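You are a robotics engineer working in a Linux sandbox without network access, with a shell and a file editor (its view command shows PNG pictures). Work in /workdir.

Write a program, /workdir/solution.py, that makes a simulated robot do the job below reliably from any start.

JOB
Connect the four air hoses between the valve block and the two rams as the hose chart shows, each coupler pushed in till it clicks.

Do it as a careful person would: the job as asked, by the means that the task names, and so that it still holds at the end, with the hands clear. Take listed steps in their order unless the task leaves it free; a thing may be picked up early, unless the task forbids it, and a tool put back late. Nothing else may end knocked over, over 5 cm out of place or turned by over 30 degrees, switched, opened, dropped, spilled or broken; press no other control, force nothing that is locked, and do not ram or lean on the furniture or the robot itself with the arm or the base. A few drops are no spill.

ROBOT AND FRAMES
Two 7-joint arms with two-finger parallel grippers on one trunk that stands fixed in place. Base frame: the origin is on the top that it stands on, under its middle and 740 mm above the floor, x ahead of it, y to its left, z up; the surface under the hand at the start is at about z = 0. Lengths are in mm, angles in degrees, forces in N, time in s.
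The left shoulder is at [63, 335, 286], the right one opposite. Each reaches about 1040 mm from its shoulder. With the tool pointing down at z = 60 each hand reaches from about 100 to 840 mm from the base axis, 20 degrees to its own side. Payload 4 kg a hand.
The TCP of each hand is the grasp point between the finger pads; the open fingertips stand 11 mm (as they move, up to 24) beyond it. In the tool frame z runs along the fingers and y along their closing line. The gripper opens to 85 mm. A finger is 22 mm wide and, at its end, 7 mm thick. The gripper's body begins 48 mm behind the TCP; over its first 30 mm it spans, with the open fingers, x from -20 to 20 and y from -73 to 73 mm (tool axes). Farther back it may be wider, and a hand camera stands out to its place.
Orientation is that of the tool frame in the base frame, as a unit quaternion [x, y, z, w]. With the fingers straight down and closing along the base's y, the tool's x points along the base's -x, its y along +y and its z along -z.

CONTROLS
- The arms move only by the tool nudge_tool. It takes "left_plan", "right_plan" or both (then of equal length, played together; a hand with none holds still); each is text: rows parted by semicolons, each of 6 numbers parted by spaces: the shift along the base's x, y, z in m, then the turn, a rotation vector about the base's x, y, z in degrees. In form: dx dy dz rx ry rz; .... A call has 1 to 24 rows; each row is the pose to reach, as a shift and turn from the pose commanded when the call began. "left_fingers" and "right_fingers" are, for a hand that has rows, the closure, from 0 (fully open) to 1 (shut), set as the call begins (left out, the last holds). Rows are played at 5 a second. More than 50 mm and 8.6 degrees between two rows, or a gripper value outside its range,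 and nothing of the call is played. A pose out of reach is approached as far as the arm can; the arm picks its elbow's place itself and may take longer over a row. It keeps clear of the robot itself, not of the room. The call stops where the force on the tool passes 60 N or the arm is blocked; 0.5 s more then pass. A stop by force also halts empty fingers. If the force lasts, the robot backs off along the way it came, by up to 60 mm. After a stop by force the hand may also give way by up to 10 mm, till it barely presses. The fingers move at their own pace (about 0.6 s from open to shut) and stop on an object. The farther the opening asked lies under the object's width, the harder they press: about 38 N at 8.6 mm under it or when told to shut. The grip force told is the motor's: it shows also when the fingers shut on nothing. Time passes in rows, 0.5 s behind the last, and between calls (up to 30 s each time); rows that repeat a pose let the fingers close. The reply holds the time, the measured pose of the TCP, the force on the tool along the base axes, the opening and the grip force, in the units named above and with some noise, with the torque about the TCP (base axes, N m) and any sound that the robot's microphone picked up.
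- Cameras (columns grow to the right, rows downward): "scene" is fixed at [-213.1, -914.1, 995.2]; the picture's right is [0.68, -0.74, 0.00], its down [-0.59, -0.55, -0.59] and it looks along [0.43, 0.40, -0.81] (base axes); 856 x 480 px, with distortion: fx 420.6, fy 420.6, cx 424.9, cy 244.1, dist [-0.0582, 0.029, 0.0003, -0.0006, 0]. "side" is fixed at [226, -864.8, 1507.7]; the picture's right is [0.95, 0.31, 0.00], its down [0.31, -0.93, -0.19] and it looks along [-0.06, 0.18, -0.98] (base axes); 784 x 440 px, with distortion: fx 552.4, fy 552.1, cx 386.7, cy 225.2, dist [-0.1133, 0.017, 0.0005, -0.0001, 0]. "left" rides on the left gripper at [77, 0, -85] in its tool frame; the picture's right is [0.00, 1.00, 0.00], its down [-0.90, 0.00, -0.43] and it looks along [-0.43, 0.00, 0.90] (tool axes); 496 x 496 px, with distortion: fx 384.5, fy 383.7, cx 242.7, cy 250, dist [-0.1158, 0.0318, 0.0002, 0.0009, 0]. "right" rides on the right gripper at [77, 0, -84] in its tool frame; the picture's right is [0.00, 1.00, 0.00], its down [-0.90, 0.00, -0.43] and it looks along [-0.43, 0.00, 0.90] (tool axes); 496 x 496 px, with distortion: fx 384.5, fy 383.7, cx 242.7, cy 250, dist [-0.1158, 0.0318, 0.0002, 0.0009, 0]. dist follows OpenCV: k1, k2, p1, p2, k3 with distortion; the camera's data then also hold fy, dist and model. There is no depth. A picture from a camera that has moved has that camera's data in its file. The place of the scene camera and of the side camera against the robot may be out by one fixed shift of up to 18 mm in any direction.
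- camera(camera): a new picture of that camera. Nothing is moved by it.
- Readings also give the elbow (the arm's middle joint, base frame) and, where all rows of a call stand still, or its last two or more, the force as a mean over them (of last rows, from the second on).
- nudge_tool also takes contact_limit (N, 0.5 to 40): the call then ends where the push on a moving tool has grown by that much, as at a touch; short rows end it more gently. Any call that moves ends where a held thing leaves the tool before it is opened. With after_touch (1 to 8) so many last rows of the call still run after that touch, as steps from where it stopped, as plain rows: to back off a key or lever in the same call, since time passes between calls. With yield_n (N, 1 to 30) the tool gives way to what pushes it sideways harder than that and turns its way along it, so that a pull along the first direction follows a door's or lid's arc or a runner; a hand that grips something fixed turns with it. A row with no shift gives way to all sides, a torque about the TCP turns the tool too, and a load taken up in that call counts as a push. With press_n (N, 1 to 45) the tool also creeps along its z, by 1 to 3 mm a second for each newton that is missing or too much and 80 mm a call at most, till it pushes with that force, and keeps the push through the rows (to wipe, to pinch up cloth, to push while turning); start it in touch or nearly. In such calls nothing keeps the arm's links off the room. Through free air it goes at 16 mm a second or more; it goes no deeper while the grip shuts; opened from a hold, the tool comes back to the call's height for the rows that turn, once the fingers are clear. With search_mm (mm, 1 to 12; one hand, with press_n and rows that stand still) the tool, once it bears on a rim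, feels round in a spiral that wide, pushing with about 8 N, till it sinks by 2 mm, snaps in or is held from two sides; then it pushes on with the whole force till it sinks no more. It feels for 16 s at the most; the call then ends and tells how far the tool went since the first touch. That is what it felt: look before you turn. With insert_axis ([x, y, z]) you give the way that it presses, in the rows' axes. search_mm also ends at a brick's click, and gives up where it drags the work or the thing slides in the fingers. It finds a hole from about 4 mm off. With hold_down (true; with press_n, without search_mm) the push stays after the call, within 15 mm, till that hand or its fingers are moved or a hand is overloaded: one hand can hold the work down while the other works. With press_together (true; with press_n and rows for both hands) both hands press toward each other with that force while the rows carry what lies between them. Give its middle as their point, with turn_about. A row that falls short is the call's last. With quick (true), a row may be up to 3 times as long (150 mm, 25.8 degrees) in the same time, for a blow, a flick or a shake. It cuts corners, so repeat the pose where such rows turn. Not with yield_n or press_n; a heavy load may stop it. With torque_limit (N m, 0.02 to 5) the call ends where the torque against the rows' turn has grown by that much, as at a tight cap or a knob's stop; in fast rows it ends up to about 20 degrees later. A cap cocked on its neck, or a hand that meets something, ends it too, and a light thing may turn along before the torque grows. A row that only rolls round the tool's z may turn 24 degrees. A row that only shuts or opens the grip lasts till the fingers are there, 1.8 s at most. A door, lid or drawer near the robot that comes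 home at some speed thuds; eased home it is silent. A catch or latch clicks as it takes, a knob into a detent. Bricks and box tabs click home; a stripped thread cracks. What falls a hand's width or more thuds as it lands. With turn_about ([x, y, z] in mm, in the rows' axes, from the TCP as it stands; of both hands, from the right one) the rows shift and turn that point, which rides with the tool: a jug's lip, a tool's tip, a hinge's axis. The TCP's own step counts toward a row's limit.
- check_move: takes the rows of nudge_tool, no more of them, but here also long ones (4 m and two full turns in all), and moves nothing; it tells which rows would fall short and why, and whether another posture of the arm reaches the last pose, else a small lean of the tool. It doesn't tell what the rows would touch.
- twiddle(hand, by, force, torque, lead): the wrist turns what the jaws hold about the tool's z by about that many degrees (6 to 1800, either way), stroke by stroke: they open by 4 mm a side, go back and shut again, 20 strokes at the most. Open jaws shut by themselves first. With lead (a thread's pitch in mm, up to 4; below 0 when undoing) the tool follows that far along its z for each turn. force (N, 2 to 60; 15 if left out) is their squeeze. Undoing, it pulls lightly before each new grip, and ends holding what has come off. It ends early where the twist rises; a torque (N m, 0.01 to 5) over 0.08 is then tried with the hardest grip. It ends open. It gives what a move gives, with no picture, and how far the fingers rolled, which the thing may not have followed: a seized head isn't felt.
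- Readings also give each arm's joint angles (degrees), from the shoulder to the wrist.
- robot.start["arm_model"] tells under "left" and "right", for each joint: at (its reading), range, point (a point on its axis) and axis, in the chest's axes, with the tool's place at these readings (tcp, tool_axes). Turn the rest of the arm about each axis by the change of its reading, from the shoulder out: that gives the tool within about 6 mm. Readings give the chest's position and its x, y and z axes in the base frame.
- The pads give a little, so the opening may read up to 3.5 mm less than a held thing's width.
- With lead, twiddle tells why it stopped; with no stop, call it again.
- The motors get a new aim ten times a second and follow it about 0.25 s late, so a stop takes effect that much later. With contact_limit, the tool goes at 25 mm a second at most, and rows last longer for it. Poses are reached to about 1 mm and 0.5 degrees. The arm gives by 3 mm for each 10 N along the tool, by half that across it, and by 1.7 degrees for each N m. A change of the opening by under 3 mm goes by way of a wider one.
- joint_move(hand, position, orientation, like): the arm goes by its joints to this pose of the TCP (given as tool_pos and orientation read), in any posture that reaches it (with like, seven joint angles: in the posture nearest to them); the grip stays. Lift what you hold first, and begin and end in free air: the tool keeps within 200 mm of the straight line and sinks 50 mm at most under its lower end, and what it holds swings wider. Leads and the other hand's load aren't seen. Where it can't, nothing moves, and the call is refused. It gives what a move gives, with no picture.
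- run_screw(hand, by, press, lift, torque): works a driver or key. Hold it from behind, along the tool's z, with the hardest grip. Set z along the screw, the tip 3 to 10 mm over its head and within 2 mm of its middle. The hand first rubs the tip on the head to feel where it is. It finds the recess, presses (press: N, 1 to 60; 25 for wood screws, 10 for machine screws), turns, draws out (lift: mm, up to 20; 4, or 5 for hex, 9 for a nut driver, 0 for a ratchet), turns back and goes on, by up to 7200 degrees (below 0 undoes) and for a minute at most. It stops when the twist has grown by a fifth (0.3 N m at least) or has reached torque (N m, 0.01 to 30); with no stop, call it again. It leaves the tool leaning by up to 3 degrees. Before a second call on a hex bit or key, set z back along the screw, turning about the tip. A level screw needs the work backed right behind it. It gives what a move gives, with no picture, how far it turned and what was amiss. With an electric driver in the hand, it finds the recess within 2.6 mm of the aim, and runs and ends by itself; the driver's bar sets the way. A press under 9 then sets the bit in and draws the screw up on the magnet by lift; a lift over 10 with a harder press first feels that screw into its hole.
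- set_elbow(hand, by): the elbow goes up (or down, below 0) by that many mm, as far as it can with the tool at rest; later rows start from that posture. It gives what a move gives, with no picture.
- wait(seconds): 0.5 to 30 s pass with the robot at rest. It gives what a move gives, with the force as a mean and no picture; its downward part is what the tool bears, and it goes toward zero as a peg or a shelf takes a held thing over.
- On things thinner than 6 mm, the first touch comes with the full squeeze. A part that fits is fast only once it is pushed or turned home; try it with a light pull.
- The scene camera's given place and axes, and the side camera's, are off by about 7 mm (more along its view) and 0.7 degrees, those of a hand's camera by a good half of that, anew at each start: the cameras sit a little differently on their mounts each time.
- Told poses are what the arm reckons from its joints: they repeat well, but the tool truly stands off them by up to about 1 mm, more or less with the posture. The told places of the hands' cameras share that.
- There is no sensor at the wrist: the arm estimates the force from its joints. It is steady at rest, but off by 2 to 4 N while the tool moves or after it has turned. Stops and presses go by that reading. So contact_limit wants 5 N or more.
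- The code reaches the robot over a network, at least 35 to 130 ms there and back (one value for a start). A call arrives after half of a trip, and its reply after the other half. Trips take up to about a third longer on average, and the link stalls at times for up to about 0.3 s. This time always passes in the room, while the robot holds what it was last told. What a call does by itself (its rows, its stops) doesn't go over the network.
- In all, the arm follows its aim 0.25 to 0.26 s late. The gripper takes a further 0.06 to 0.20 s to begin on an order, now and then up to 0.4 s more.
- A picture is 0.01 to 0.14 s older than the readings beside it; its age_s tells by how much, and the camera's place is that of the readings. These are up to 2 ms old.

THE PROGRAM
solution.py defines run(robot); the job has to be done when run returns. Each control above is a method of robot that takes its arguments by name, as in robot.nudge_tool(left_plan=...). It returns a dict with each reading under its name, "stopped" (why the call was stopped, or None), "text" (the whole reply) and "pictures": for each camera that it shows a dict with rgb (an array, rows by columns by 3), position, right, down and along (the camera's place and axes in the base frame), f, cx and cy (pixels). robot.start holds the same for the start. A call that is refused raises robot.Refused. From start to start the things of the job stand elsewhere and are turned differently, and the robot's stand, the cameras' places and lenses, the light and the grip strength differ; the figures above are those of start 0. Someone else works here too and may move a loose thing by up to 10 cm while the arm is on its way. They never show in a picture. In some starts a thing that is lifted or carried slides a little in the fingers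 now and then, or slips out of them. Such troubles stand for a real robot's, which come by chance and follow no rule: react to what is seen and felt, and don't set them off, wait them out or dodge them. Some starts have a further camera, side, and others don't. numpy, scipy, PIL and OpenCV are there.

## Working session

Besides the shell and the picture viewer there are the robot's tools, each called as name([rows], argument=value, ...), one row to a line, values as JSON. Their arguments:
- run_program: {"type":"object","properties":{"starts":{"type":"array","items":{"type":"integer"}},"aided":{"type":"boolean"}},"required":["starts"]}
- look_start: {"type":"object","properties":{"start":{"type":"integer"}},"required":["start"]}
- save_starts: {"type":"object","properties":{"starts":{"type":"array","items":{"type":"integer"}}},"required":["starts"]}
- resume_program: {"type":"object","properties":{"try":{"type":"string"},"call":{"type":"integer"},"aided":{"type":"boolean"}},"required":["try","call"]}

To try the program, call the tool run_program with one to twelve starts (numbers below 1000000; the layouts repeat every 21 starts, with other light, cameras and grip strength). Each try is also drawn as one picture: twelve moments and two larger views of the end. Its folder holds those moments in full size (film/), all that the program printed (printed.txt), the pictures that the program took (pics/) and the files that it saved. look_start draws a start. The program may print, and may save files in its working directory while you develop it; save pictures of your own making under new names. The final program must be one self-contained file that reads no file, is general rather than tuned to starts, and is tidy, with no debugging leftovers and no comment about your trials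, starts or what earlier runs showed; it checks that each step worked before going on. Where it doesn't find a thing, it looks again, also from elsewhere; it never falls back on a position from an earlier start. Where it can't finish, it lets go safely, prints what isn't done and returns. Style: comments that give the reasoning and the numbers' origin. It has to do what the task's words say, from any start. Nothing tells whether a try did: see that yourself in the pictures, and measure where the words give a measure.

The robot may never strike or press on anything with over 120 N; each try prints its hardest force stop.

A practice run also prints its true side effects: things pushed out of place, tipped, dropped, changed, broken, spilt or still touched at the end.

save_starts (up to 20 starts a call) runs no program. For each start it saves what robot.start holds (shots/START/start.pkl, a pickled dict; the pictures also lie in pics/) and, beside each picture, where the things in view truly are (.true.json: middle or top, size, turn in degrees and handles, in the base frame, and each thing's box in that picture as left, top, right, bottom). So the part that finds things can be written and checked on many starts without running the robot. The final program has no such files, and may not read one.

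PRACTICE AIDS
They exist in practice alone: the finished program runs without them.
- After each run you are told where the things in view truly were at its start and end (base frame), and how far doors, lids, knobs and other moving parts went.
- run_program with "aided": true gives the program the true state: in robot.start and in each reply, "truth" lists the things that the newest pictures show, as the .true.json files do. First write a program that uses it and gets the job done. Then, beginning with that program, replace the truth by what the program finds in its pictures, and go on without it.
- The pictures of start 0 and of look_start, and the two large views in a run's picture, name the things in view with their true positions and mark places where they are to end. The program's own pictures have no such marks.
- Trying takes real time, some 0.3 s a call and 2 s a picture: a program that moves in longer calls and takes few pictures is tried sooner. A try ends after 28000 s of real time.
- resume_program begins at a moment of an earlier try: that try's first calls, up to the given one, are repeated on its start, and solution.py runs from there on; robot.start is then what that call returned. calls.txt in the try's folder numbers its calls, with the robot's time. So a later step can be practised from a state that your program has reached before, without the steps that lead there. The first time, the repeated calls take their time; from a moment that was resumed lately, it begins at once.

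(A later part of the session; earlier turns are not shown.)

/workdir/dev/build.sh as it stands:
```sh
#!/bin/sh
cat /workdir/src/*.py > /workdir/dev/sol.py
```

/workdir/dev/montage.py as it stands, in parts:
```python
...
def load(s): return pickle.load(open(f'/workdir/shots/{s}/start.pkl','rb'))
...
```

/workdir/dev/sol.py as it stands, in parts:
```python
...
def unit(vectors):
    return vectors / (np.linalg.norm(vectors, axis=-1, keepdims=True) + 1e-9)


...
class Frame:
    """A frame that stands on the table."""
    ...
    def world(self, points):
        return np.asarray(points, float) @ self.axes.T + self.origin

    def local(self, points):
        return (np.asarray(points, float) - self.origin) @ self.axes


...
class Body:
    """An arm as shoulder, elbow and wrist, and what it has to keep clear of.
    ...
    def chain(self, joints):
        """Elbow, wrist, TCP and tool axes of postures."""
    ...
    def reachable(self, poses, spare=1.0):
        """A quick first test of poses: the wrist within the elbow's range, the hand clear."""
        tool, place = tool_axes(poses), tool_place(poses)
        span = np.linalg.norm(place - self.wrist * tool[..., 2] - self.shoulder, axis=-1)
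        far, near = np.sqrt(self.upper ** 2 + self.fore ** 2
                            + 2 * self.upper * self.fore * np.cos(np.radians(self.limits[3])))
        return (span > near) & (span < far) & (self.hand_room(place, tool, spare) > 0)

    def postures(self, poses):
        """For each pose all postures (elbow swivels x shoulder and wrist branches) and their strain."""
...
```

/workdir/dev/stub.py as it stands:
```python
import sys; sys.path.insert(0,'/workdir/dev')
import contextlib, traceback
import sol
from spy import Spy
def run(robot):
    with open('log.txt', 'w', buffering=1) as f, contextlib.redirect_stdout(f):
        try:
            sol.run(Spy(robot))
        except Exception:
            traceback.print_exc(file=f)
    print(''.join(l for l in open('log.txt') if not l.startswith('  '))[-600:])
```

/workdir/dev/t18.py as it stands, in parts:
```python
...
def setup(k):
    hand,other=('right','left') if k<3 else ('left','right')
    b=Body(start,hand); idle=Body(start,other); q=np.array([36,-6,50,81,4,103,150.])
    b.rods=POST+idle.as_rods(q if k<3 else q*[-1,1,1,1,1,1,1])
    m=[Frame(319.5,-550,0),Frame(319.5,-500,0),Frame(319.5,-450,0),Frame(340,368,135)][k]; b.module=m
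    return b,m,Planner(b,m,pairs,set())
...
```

```bash
cd /workdir && cat > dev/t22.py <<'EOF'
import sys,pickle,glob,re; sys.path.insert(0,'/workdir/dev')
import numpy as np
from t18 import *
run=sys.argv[1]
for f in sorted(glob.glob(f'runs/{run}/truth_*.pkl')):
    t=pickle.load(open(f,'rb'))
    for o in t:
        if 'chart' in o['name']: print(f[-7:-4], {k:v for k,v in o.items() if k not in ('box','boxes')})
EOF
python3 dev/t22.py 017_start57 | cut -c1-250 | head -40
```

```text
005 {'name': 'hose chart', 'centre': [251.0, 562.0, 183.0], 'size': [420.0, 193.0, 365.0], 'yaw': 46.0, 'tilt': 0, 'foot_top_z': [0.0, 365.0]}
007 {'name': 'hose chart', 'centre': [251.0, 562.0, 183.0], 'size': [420.0, 193.0, 365.0], 'yaw': 46.0, 'tilt': 0, 'foot_top_z': [0.0, 365.0]}
009 {'name': 'hose chart', 'centre': [251.0, 562.0, 183.0], 'size': [420.0, 193.0, 365.0], 'yaw': 46.0, 'tilt': 0, 'foot_top_z': [0.0, 365.0]}
011 {'name': 'hose chart', 'centre': [251.0, 562.0, 183.0], 'size': [420.0, 193.0, 365.0], 'yaw': 46.0, 'tilt': 0, 'foot_top_z': [0.0, 365.0]}
013 {'name': 'hose chart', 'centre': [251.0, 562.0, 183.0], 'size': [420.0, 193.0, 365.0], 'yaw': 46.0, 'tilt': 0, 'foot_top_z': [0.0, 365.0]}
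015 {'name': 'hose chart', 'centre': [251.0, 562.0, 183.0], 'size': [420.0, 193.0, 365.0], 'yaw': 46.0, 'tilt': 0, 'foot_top_z': [0.0, 365.0]}
024 {'name': 'hose chart', 'centre': [251.0, 562.0, 183.0], 'size': [420.0, 193.0, 365.0], 'yaw': 46.0, 'tilt': 0, 'foot_top_z': [0.0, 365.0]}
026 {'name': 'hose chart', 'centre': [251.0, 562.0, 183.0], 'size': [420.0, 193.0, 365.0], 'yaw': 46.0, 'tilt': 0, 'foot_top_z': [0.0, 365.0]}
039 {'name': 'hose chart', 'centre': [251.0, 562.0, 183.0], 'size': [420.0, 193.0, 365.0], 'yaw': 46.0, 'tilt': 0, 'foot_top_z': [0.0, 365.0]}
065 {'name': 'hose chart', 'centre': [251.0, 562.0, 183.0], 'size': [420.0, 193.0, 365.0], 'yaw': 46.0, 'tilt': 0, 'foot_top_z': [0.0, 365.0]}
080 {'name': 'hose chart', 'centre': [250.0, 567.0, 183.0], 'size': [420.0, 193.0, 365.0], 'yaw': 45.0, 'tilt': 0, 'foot_top_z': [0.0, 365.0]}
082 {'name': 'hose chart', 'centre': [250.0, 567.0, 183.0], 'size': [420.0, 193.0, 365.0], 'yaw': 45.0, 'tilt': 0, 'foot_top_z': [0.0, 365.0]}
096 {'name': 'hose chart', 'centre': [250.0, 567.0, 183.0], 'size': [420.0, 193.0, 365.0], 'yaw': 45.0, 'tilt': 0, 'foot_top_z': [0.0, 365.0]}
125 {'name': 'hose chart', 'centre': [250.0, 567.0, 183.0], 'size': [420.0, 193.0, 365.0], 'yaw': 45.0, 'tilt': 0, 'foot_top_z': [0.0, 365.0]}
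157 {'name': 'hose chart', 'centre': [250.0, 567.0, 183.0], 'size': [420.0, 193.0, 365.0], 'yaw': 45.0, 'tilt': 0, 'foot_top_z': [0.0, 365.0]}
168 {'name': 'hose chart', 'centre': [250.0, 567.0, 183.0], 'size': [420.0, 193.0, 365.0], 'yaw': 45.0, 'tilt': 0, 'foot_top_z': [0.0, 365.0]}
188 {'name': 'hose chart', 'centre': [250.0, 567.0, 183.0], 'size': [420.0, 193.0, 365.0], 'yaw': 45.0, 'tilt': 0, 'foot_top_z': [0.0, 365.0]}
199 {'name': 'hose chart', 'centre': [250.0, 567.0, 183.0], 'size': [420.0, 193.0, 365.0], 'yaw': 45.0, 'tilt': 0, 'foot_top_z': [0.0, 365.0]}
213 {'name': 'hose chart', 'centre': [250.0, 567.0, 183.0], 'size': [420.0, 193.0, 365.0], 'yaw': 45.0, 'tilt': 0, 'foot_top_z': [0.0, 365.0]}
224 {'name': 'hose chart', 'centre': [250.0, 567.0, 183.0], 'size': [420.0, 193.0, 365.0], 'yaw': 45.0, 'tilt': 0, 'foot_top_z': [0.0, 365.0]}
243 {'name': 'hose chart', 'centre': [250.0, 567.0, 183.0], 'size': [420.0, 193.0, 365.0], 'yaw': 45.0, 'tilt': 0, 'foot_top_z': [0.0, 365.0]}
252 {'name': 'hose chart', 'centre': [250.0, 567.0, 183.0], 'size': [420.0, 193.0, 365.0], 'yaw': 45.0, 'tilt': 0, 'foot_top_z': [0.0, 365.0]}
254 {'name': 'hose chart', 'centre': [250.0, 567.0, 183.0], 'size': [420.0, 193.0, 365.0], 'yaw': 45.0, 'tilt': 0, 'foot_top_z': [0.0, 365.0]}
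259 {'name': 'hose chart', 'centre': [250.0, 567.0, 183.0], 'size': [420.0, 193.0, 365.0], 'yaw': 45.0, 'tilt': 0, 'foot_top_z': [0.0, 365.0]}
279 {'name': 'hose chart', 'centre': [250.0, 567.0, 183.0], 'size': [420.0, 193.0, 365.0], 'yaw': 45.0, 'tilt': 0, 'foot_top_z': [0.0, 365.0]}
288 {'name': 'hose chart', 'centre': [250.0, 567.0, 183.0], 'size': [420.0, 193.0, 365.0], 'yaw': 45.0, 'tilt': 0, 'foot_top_z': [0.0, 365.0]}
290 {'name': 'hose chart', 'centre': [250.0, 567.0, 183.0], 'size': [420.0, 193.0, 365.0], 'yaw': 45.0, 'tilt': 0, 'foot_top_z': [0.0, 365.0]}
```

```bash
cd /workdir && cat > dev/t22.py <<'EOF'
import sys,pickle,glob,re,os
import numpy as np
for run in sorted(glob.glob('runs/01[2-9]_*')+glob.glob('runs/02*_*')):
    last={}
    out=[]
    for f in sorted(glob.glob(f'{run}/truth_*.pkl')):
        for o in pickle.load(open(f,'rb')):
            if 'centre' not in o or 'hose' in o['name'] and 'chart' not in o['name'] or 'coupler' in o['name']: continue
            n=o['name']; c=np.array(o['centre'])
            if n in last and np.linalg.norm(c-last[n][1])>1.5: out.append((n,last[n][0],f[-7:-4],(c-last[n][1]).tolist()))
            last[n]=(f[-7:-4],c)
    if out: print(run,out[:4])
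EOF
python3 dev/t22.py | cut -c1-300
```

```text
runs/012_start0 [('fondant ring', '026', '026', [0.0, 65.0, 0.0]), ('fondant ring', '026', '028', [0.0, -65.0, 0.0]), ('fondant ring', '028', '028', [0.0, 65.0, 0.0]), ('fondant ring', '028', '108', [0.0, -65.0, 0.0])]
runs/013_start1 [('fondant ring', '026', '026', [0.0, 65.0, 0.0]), ('star cookie', '026', '026', [110.0, 15.0, 0.0]), ('fondant ring', '026', '028', [0.0, -65.0, 0.0]), ('star cookie', '026', '028', [-110.0, -15.0, 0.0])]
runs/013_start12 [('fondant ring', '078', '078', [-46.0, -46.0, 0.0]), ('star cookie', '078', '078', [-89.0, 67.0, 0.0]), ('fondant ring', '078', '080', [46.0, 46.0, 0.0]), ('star cookie', '078', '080', [89.0, -67.0, 0.0])]
runs/013_start3 [('fondant ring', '025', '025', [0.0, 65.0, 0.0]), ('fondant ring', '025', '027', [0.0, -65.0, 0.0]), ('fondant ring', '027', '027', [0.0, 65.0, 0.0]), ('fondant ring', '027', '054', [0.0, -65.0, 0.0])]
runs/013_start5 [('fondant ring', '054', '054', [0.0, 65.0, 0.0]), ('fondant ring', '054', '054', [0.0, 70.0, 0.0]), ('fondant ring', '054', '056', [0.0, -135.0, 0.0]), ('fondant ring', '056', '056', [0.0, 65.0, 0.0])]
runs/013_start6 [('fondant ring', '125', '125', [-46.0, -46.0, 0.0]), ('fondant ring', '125', '141', [46.0, 46.0, 0.0]), ('fondant ring', '143', '143', [-46.0, -46.0, 0.0]), ('fondant ring', '143', '151', [46.0, 46.0, 0.0])]
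runs/013_start7 [('fondant ring', '025', '025', [0.0, 65.0, 0.0]), ('fondant ring', '025', '027', [0.0, -65.0, 0.0]), ('star cookie', '027', '027', [110.0, 15.0, 0.0]), ('fondant ring', '027', '027', [0.0, 65.0, 0.0])]
runs/013_start9 [('star cookie', '025', '025', [110.0, 15.0, 0.0]), ('star cookie', '025', '027', [-110.0, -15.0, 0.0]), ('star cookie', '027', '027', [110.0, 15.0, 0.0]), ('fondant ring', '025', '027', [0.0, 65.0, 0.0])]
runs/014_start10 [('star cookie', '027', '027', [110.0, 15.0, 0.0]), ('star cookie', '027', '029', [-110.0, -15.0, 0.0]), ('star cookie', '029', '029', [110.0, 15.0, 0.0]), ('fondant ring', '029', '029', [0.0, 65.0, 0.0])]
runs/014_start2 [('star cookie', '025', '025', [110.0, 15.0, 0.0]), ('fondant ring', '025', '025', [0.0, 65.0, 0.0]), ('star cookie', '025', '027', [-110.0, -15.0, 0.0]), ('fondant ring', '025', '027', [0.0, -65.0, 0.0])]
runs/014_start3 [('fondant ring', '025', '025', [0.0, 65.0, 0.0]), ('fondant ring', '025', '027', [0.0, -65.0, 0.0]), ('fondant ring', '027', '027', [0.0, 65.0, 0.0]), ('fondant ring', '027', '056', [0.0, -65.0, 0.0])]
runs/014_start7 [('fondant ring', '025', '025', [0.0, 65.0, 0.0]), ('fondant ring', '025', '027', [0.0, -65.0, 0.0]), ('star cookie', '027', '027', [110.0, 15.0, 0.0]), ('fondant ring', '027', '027', [0.0, 65.0, 0.0])]
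runs/014_start8 [('fondant ring', '025', '025', [0.0, 65.0, 0.0]), ('fondant ring', '025', '027', [0.0, -65.0, 0.0]), ('fondant ring', '027', '027', [0.0, 65.0, 0.0]), ('fondant ring', '027', '056', [0.0, -65.0, 0.0])]
runs/014_start9 [('star cookie', '025', '025', [110.0, 15.0, 0.0]), ('star cookie', '025', '027', [-110.0, -15.0, 0.0]), ('star cookie', '027', '027', [110.0, 15.0, 0.0]), ('fondant ring', '025', '027', [0.0, 65.0, 0.0])]
runs/015_start11 [('fondant ring', '167', '167', [0.0, 65.0, 0.0]), ('star cookie', '167', '167', [110.0, 15.0, 0.0]), ('fondant ring', '167', '169', [0.0, -65.0, 0.0]), ('star cookie', '167', '169', [-110.0, -15.0, 0.0])]
runs/015_start13 [('star cookie', '169', '169', [-89.0, 67.0, 0.0]), ('star cookie', '169', '178', [89.0, -67.0, 0.0]), ('fondant ring', '209', '209', [-46.0, -46.0, 0.0]), ('star cookie', '209', '209', [-89.0, 67.0, 0.0])]
runs/015_start14 [('star cookie', '108', '108', [110.0, 15.0, 0.0]), ('fondant ring', '108', '108', [0.0, 65.0, 0.0]), ('fondant ring', '108', '110', [0.0, -65.0, 0.0]), ('star cookie', '108', '110', [-110.0, -15.0, 0.0])]
runs/015_start16 [('star cookie', '163', '163', [110.0, 15.0, 0.0]), ('star cookie', '163', '179', [-110.0, -15.0, 0.0]), ('fondant ring', '179', '179', [0.0, 65.0, 0.0]), ('fondant ring', '179', '181', [0.0, -65.0, 0.0])]
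runs/015_start17 [('fondant ring', '027', '027', [0.0, 65.0, 0.0]), ('fondant ring', '027', '029', [0.0, -65.0, 0.0]), ('fondant ring', '029', '029', [0.0, 65.0, 0.0]), ('star cookie', '029', '029', [110.0, 15.0, 0.0])]
runs/015_start2 [('star cookie', '025', '025', [110.0, 15.0, 0.0]), ('fondant ring', '025', '025', [0.0, 65.0, 0.0]), ('star cookie', '025', '027', [-110.0, -15.0, 0.0]), ('fondant ring', '025', '027', [0.0, -65.0, 0.0])]
runs/015_start3 [('fondant ring', '082', '082', [0.0, 65.0, 0.0]), ('fondant ring', '082', '084', [0.0, -65.0, 0.0]), ('fondant ring', '084', '084', [0.0, 65.0, 0.0]), ('fondant ring', '084', '113', [0.0, -65.0, 0.0])]
runs/015_start4 [('star cookie', '072', '072', [110.0, 15.0, 0.0]), ('star cookie', '072', '088', [-110.0, -15.0, 0.0]), ('fondant ring', '088', '088', [0.0, 65.0, 0.0]), ('fondant ring', '088', '090', [0.0, -65.0, 0.0])]
runs/015_start8 [('star cookie', '053', '069', [110.0, 15.0, 0.0]), ('fondant ring', '069', '069', [0.0, 65.0, 0.0]), ('fondant ring', '069', '078', [0.0, -65.0, 0.0]), ('star cookie', '069', '085', [-110.0, -15.0, 0.0])]
runs/015_start9 [('star cookie', '026', '026', [110.0, 15.0, 0.0]), ('star cookie', '026', '028', [-110.0, -15.0, 0.0]), ('star cookie', '028', '028', [110.0, 15.0, 0.0]), ('fondant ring', '026', '028', [0.0, 65.0, 0.0])]
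runs/017_start42 [('star cookie', '188', '188', [110.0, 15.0, 0.0]), ('star cookie', '188', '204', [-110.0, -15.0, 0.0]), ('fondant ring', '204', '204', [0.0, 65.0, 0.0]), ('fondant ring', '204', '206', [0.0, -65.0, 0.0])]
runs/017_start43 [('fondant ring', '026', '026', [0.0, 65.0, 0.0]), ('star cookie', '026', '026', [110.0, 15.0, 0.0]), ('fondant ring', '026', '028', [0.0, -65.0, 0.0]), ('star cookie', '026', '028', [-110.0, -15.0, 0.0])]
runs/017_start47 [('star cookie', '193', '193', [110.0, 15.0, 0.0])]
runs/017_start48 [('fondant ring', '079', '079', [-46.0, -46.0, 0.0]), ('fondant ring', '079', '079', [-49.0, -49.0, 0.0]), ('fondant ring', '079', '081', [95.0, 95.0, 0.0]), ('fondant ring', '081', '081', [-46.0, -46.0, 0.0])]
runs/017_start49 [('fondant ring', '082', '082', [0.0, 65.0, 0.0]), ('fondant ring', '082', '084', [0.0, -65.0, 0.0]), ('star cookie', '084', '084', [110.0, 15.0, 0.0]), ('fondant ring', '084', '084', [0.0, 65.0, 0.0])]
runs/017_start52 [('star cookie', '028', '028', [110.0, 15.0, 0.0]), ('star cookie', '028', '030', [-110.0, -15.0, 0.0]), ('star cookie', '030', '030', [110.0, 15.0, 0.0]), ('star cookie', '030', '196', [-110.0, -15.0, 0.0])]
runs/017_start53 [('fondant ring', '139', '139', [0.0, 65.0, 0.0]), ('star cookie', '139', '139', [110.0, 15.0, 0.0]), ('fondant ring', '139', '141', [0.0, -65.0, 0.0]), ('star cookie', '139', '141', [-110.0, -15.0, 0.0])]
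runs/017_start54 [('fondant ring', '081', '081', [-46.0, -46.0, 0.0]), ('fondant ring', '081', '081', [-49.0, -49.0, 0.0]), ('fondant ring', '081', '083', [95.0, 95.0, 0.0]), ('fondant ring', '083', '083', [-46.0, -46.0, 0.0])]
runs/017_start57 [('hose chart', '065', '080', [-1.0, 5.0, 0.0]), ('star cookie', '157', '157', [-89.0, 67.0, 0.0]), ('star cookie', '157', '173', [89.0, -67.0, 0.0]), ('fondant ring', '173', '173', [-46.0, -46.0, 0.0])]
runs/017_start60 [('fondant ring', '026', '026', [0.0, 65.0, 0.0]), ('star cookie', '026', '026', [110.0, 15.0, 0.0]), ('fondant ring', '026', '028', [0.0, -65.0, 0.0]), ('star cookie', '026', '028', [-110.0, -15.0, 0.0])]
runs/017_start61 [('fondant ring', '026', '026', [0.0, 65.0, 0.0]), ('fondant ring', '026', '028', [0.0, -65.0, 0.0]), ('fondant ring', '028', '028', [0.0, 65.0, 0.0]), ('fondant ring', '028', '111', [0.0, -65.0, 0.0])]
runs/017_start62 [('star cookie', '069', '069', [110.0, 15.0, 0.0]), ('star cookie', '069', '140', [-110.0, -15.0, 0.0]), ('fondant ring', '078', '140', [0.0, 135.0, 0.0]), ('fondant ring', '142', '201', [0.0, -135.0, 0.0])]
```

View /workdir/runs/017_start57/film/06_243s.png

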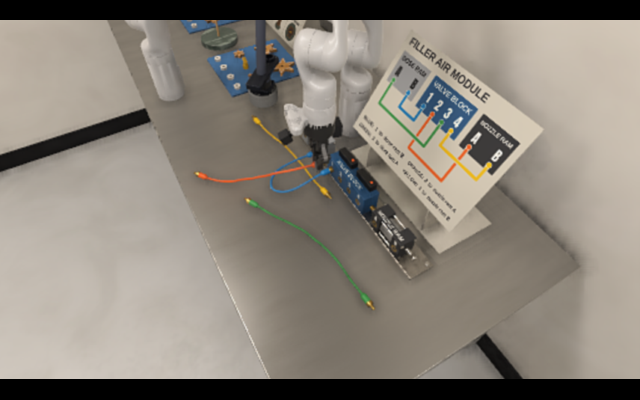

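```bash
cd /workdir && sed -n '64,82p' runs/017_start57/calls.txt | cut -c1-330
```

```text
64 172.9 s joint_move
65 173.0 s camera
66 175.3 s nudge_tool
67 177.2 s nudge_tool
68 178.8 s nudge_tool
69 179.6 s nudge_tool
70 180.9 s nudge_tool
71 182.4 s nudge_tool
72 183.6 s nudge_tool
73 188.2 s joint_move
74 188.3 s camera
75 192.1 s joint_move
76 192.2 s camera
77 194.8 s joint_move
78 194.9 s camera
79 217.3 s joint_move
80 217.4 s camera
81 219.3 s joint_move
82 219.4 s camera
```

```bash
cd /workdir && sh dev/build.sh && cat > solution.py <<'EOF'
import sys; sys.path.insert(0,'/workdir/dev')
import numpy as np, sol, pickle
def run(robot):
    start=pickle.load(open('/workdir/shots/6/start.pkl','rb')) if 'arm_model' not in robot.start else robot.start
    body=sol.Body(start,'left')
    def chart(tag):
        r=robot.camera(camera='scene')
        print(tag,[(o['centre'],o['yaw']) for o in r['truth'] if 'chart' in o['name']])
    chart('begin')
    qs=np.array([[57,11,-4,74,2,91,-16],[14,18,0,65,-2,94,31],[-17,34,1,42,-8,90,27]],float)
    end=np.array([-29,61,9,36,-17,88,114.])
    for q in [*qs,*[qs[-1]+f*(end-qs[-1]) for f in (0.5,0.75,0.9,1.0)]]:
        _,_,place,tool=body.chain(q)
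        r=robot.joint_move(hand='left',position=place.tolist(),like=q.tolist(),orientation=sol.Rotation.from_matrix(tool).as_quat().tolist())
        chart(str(np.round(r['left_joint angles']))+str(r['left_contact_force']))
EOF
ls shots | head -30
```

```text
0
1
10
11
12
13
14
15
16
17
18
19
2
20
21
22
23
24
25
3
4
5
6
7
8
9
```

resume_program(try="017_start57", call=72, aided=true)

```text
start 57: the program ran to its end; ended at 203 s after 15 calls; force stops 0; side effects: air chart is still touched; picture: runs/018_start57/film.png
truly, at the start (base frame, mm): blue air hose middle [207.0, 62.0, 4.0]; blue coupler middle [64.0, -52.0, 8.0], turned 128.0 degrees; blue coupler middle [358.0, 168.0, 8.0], turned -54.0 degrees; orange air hose middle [631.0, 417.0, 7.0]; orange coupler middle [685.0, 238.0, 8.0], turned -155.0 degrees; orange coupler middle [661.0, 600.0, 8.0], turned -20.0 degrees; green air hose middle [539.0, 314.0, 4.0]; green coupler middle [441.0, 124.0, 8.0], turned 153.0 degrees; green coupler middle [642.0, 501.0, 8.0], turned -24.0 degrees; yellow air hose middle [233.0, 173.0, 4.0]; yellow coupler middle [119.0, 17.0, 8.0], turned 143.0 degrees; yellow coupler middle [357.0, 322.0, 8.0], turned -39.0 degrees; hose chart middle [251.0, 562.0, 183.0], turned 46.0 degrees
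truly, at the end (base frame, mm): blue air hose middle [342.0, 213.0, 28.0]; blue coupler middle [244.0, 254.0, 40.0], turned -133.0 degrees; blue coupler middle [300.0, 312.0, 40.0], turned 43.0 degrees; orange air hose middle [631.0, 417.0, 7.0]; orange coupler middle [685.0, 238.0, 8.0], turned -155.0 degrees; orange coupler middle [661.0, 600.0, 8.0], turned -20.0 degrees; green air hose middle [539.0, 314.0, 4.0]; green coupler middle [441.0, 124.0, 8.0], turned 153.0 degrees; green coupler middle [642.0, 501.0, 8.0], turned -24.0 degrees; yellow air hose middle [233.0, 173.0, 4.0]; yellow coupler middle [119.0, 17.0, 8.0], turned 143.0 degrees; yellow coupler middle [357.0, 322.0, 8.0], turned -39.0 degrees; hose chart middle [250.0, 567.0, 183.0], turned 45.0 degrees
begin [([251.0, 562.0, 183.0], 46.0)]
[ 56.  11.  -5.  74.   2.  91. -16.][2.8, -0.4, 0.1] []
[14. 18. -0. 65. -2. 94. 31.][2.3, 0.1, -0.2] []
[-16.  34.   3.  42.  -9.  90.  28.][2.2, -1.5, -0.3] []
[-23.  47.   5.  40. -13.  89.  71.][0.0, -1.4, 1.0] [([251.0, 562.0, 183.0], 46.0)]
[-27.  54.   5.  38. -13.  88.  92.][0.2, 0.0, 1.7] [([250.0, 563.0, 183.0], 46.0)]
[-28.  58.   6.  38. -14.  88. 105.][0.4, -0.8, -0.3] [([250.0, 565.0, 183.0], 46.0)]
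[-29.  61.   8.  36. -16.  88. 114.][2.5, 0.6, 1.4] [([250.0, 567.0, 183.0], 45.0)]
```

```bash
cd /workdir && cp dev/stub.py solution.py && ls runs/018_start57/pics runs/018_start57/film && python3 - <<'EOF'
from PIL import Image
import glob
f=sorted(glob.glob('/workdir/runs/018_start57/pics/*scene.png'))[-1]
im=Image.open(f); print(im.size)
im.crop((330,0,780,330)).resize((1125,825),Image.LANCZOS).save('/workdir/tmp_a.png')
EOF
```

```text
runs/018_start57/film:
00_0s.png
01_24s.png
02_42s.png
03_89s.png
04_110s.png
05_123s.png
06_149s.png
07_167s.png
08_188s.png
09_195s.png
10_202s.png
11_203s.png

runs/018_start57/pics:
092_scene.json
092_scene.png
094_scene.json
094_scene.png
096_scene.json
096_scene.png
098_scene.json
098_scene.png
100_scene.json
100_scene.png
102_scene.json
102_scene.png
104_scene.json
104_scene.png
106_scene.json
106_scene.png
(856, 480)
```

View /workdir/tmp_a.png

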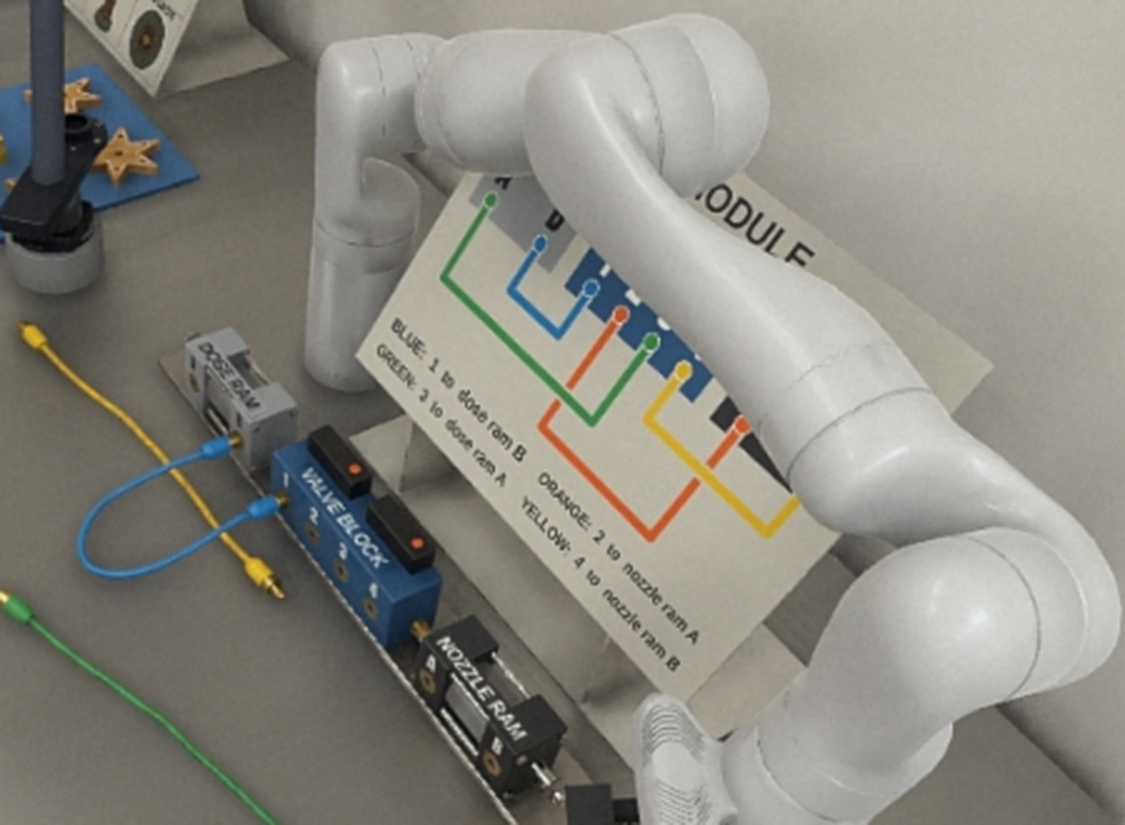

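```bash
cd /workdir && cat > dev/t23.py <<'EOF'
import sys; sys.path.insert(0,'/workdir/dev')
from t18 import *
import json,glob
for s in (6,12,13,15):
    f=glob.glob(f'/workdir/shots/{s}/pics/*scene*.true.json')[0]
    t=json.load(open(f)); t=t if isinstance(t,list) else t.get('things',t)
    m=Frame(340,368,135)
    print(s,[(m.local(o['centre']),o['yaw']) for o in t if 'chart' in o['name']])
b,m,P=setup(3)
d=unit(np.array([0.29,-0.94,-0.17]))@m.axes.T
np.set_printoptions(precision=2)
print('      ',*[f'{y:9d}' for y in range(-200,-541,-40)])
for x in range(-40,-341,-50):
    row=[]
    for y in range(-200,-541,-40):
        best=[]
        for pitch in (0,):
            pose=np.r_[m.world([x,y,8]),m.yaw-130,pitch,0]
            J,S=b.postures(pose[None]); ok=np.isfinite(S[0])
            if ok.any() and b.reachable(pose[None])[0]:
                u=unit(b.chain(J[0][ok])[0]-b.shoulder)@d
                best.append((u[S[0][ok].argmin()],u.min()))
        row.append('%.2f/%.2f'%best[0] if best else '    -    ')
    print(f'{x:6d}',*row)
EOF
python3 dev/t23.py
```

```text
6 [(array([199., -82., 183.]), 43.0)]
12 [(array([201., -93., 183.]), 37.0)]
13 [(array([ 205., -105.,  183.]), 42.0)]
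15 [(array([200., -74., 183.]), 46.0)]
            -200      -240      -280      -320      -360      -400      -440      -480      -520
   -40     -         -     0.37/0.22 0.43/0.31 0.50/0.40 0.58/0.49 0.64/0.61     -         -    
   -90 0.21/0.01 0.28/0.09 0.31/0.18 0.38/0.27 0.46/0.37 0.55/0.48 0.64/0.61     -         -    
  -140 0.15/-0.03 0.22/0.06 0.29/0.16 0.34/0.25 0.43/0.36 0.53/0.49     -         -         -    
  -190 0.13/-0.05 0.20/0.05 0.25/0.15 0.34/0.25 0.44/0.37     -         -         -         -    
  -240 0.48/-0.06 0.17/0.05 0.25/0.15 0.35/0.27 0.47/0.42     -         -         -         -    
  -290 0.49/-0.04 0.51/0.07 0.54/0.19 0.55/0.34     -         -         -         -         -    
  -340 0.44/0.00 0.47/0.12     -         -         -         -         -         -         -    
```

```bash
cd /workdir && grep -h '^pull' runs/017_*/log.txt | awk '{printf "%.1f/%.1f/%.0f ", $2,$3,$4} END {print ""}' | fold -w 200; grep -n -B12 -A8 'did not click' runs/017_start57/log.txt | cut -c1-200
```

```text
-1.7/5.1/10 -2.0/6.7/10 0.4/7.5/9 -0.7/5.4/9 -0.6/5.5/7 -0.8/5.9/9 1.5/7.1/12 -0.0/4.8/9 -1.5/4.9/9 -2.2/6.2/7 -0.4/4.6/9 -0.8/5.7/12 -0.3/4.0/10 -0.7/5.3/8 -0.8/5.7/10 -0.8/5.7/9 -0.9/4.9/11 -0.5/5.7
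/11 1.0/5.5/10 0.1/5.8/9 -0.3/5.5/10 -0.3/5.8/8 0.3/3.8/7 0.2/6.0/10 -0.6/4.7/10 -0.4/6.2/7 -1.3/6.0/11 -3.1/7.5/9 -0.3/4.6/11 -0.7/3.7/9 0.3/6.5/12 -1.2/7.2/9 0.3/5.0/10 -1.4/6.1/9 -1.8/5.6/9 -1.6/6.
9/8 -0.9/5.9/8 -0.7/5.6/8 -0.8/5.1/9 -0.8/4.6/9 -1.1/4.9/10 -1.3/6.0/8 0.1/4.8/7 0.3/5.4/10 -0.3/5.9/11 0.4/5.3/10 0.1/4.4/9 0.1/5.8/9 -1.8/6.2/10 -1.0/4.6/10 -0.4/6.2/9 -0.7/6.5/9 0.2/6.6/11 -1.5/4.9
/9 2.4/4.7/11 -1.4/5.4/10 -0.3/4.9/9 -0.8/5.6/9 -0.8/5.2/9 -0.4/5.6/9 -0.6/6.0/10 -0.9/7.0/9 -1.7/7.4/8 -1.8/6.1/9 0.3/5.6/8 -1.1/4.3/8 -0.6/5.3/10 0.0/6.2/10 -1.0/1.7/4 -0.6/7.4/11 -1.4/5.6/9 0.2/6.0
/10 -1.1/7.3/8 -0.9/5.8/8 -1.8/6.5/10 0.3/6.0/8 -0.2/5.9/9 -0.9/5.1/10 -0.4/5.4/6 -0.4/5.3/8 -0.5/5.4/9 -1.1/6.3/14 -1.0/5.9/8 0.7/5.1/10 0.4/5.5/9 0.4/4.2/11 -0.4/5.7/10 1.2/6.5/12 -0.9/5.5/8 -0.5/4.
8/10 -0.5/5.1/9 -0.1/5.8/9 -0.8/5.7/8 -1.9/5.4/9 -1.5/6.0/9 -0.5/5.1/9 0.1/4.7/10 
193-  #154 joint l t=366 real=7.1/745 p=[288.3 160.8 263.4] F=[ 3.7  2.2 -2.3] w=16.0 q=[ 28   0  -8 115   0  65 -46] dq=8  
194-  #155 joint l t=368 real=6.0/751 p=[229.  158.7 151.3] F=[ 2.3  0.1 -1.4] w=16.0 q=[ 68  16  -2 128  24  54 -57] dq=2  
195-  #156 joint l t=370 real=3.2/754 p=[207.8 160.  114.3] F=[ 4.   0.8 -1.6] w=16.0 q=[ 83  25  -2 134  35  50 -69] dq=2  
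196-  #157 camera left 1.9s
197-held [ 0.  0.  0. -0. -0.  0.] -> [ 0.4  0.1 -0.3  0.   0.3  0. ] 0.033659779820743814
198-  #158 nudge l t=371 real=4.0/761 p=[199.2 168.6  54.8] F=[ 4.3  0.6 -0.4] w=16.0 q=[ 87  36   2 138  42  37 -82] dq=0  
199-  #159 nudge l t=373 real=5.1/766 p=[181.5 183.2  54.7] F=[ 18.8 -13.9  -2. ] w=15.7 q=[ 92  35   2 142  43  34 -87] dq=0  heard: snap
200-  #160 nudge l t=375 real=3.4/769 p=[186.2 179.2  54.3] F=[-6.1 -0.1 -3.8] w=15.7 q=[ 89  36   1 140  42  35 -84] dq=0  
201-pull -1.0224884411049315 1.702244696792268 4.252273417027433 {'snap'}
202-  #161 nudge l t=376 real=1.6/771 p=[184.5 180.4  54.6] F=[ 8.2 -7.4 -1.4] w=15.7 q=[ 91  36   2 141  43  35 -86] dq=0  
203-  #162 nudge l t=377 real=2.0/773 p=[184.  183.4  54.4] F=[-0.2  0.4 -2.4] w=27.5 q=[ 90  36   2 141  42  35 -85] dq=0  
204-  #163 nudge l t=378 real=1.5/774 p=[156.3 156.6 113.8] F=[ 0.3  0.4 -1.7] w=27.5 q=[ 90  26  -6 134  30  52 -76] dq=0  
205:green hose: it did not click in
206-  #164 nudge l t=380 real=1.4/776 p=[156.4 156.3 113.6] F=[ 0.1  0.4 -1.6] w=84.8 q=[ 90  26  -6 133  30  52 -76] dq=0  
207-  #165 joint l t=383 real=3.1/779 p=[192.1   8.5 417.7] F=[-1.2  0.1 -2.1] w=84.8 q=[ 79   0  -2  89  15  86 -71] dq=2  
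208-  #166 camera left 1.6s
209-  #167 joint l t=390 real=6.4/788 p=[439.3 269.5 417.5] F=[-2.8  2.7  0.5] w=84.8 q=[ 36   0  37  89 -11  80  46] dq=37  
210-  #168 camera left 1.3s
211-  #169 joint l t=393 real=2.8/792 p=[658.3 476.4 347. ] F=[-3.   0.5 -0.8] w=84.8 q=[ -1  34  34  58 -29  81  40] dq=2  
212-  #170 camera left 2.4s
213-   yellow 0 [-89.5 399.3   8. ] 92 cost 46.4 (5.8, 7, 0, array([-0.,  0.]))
```

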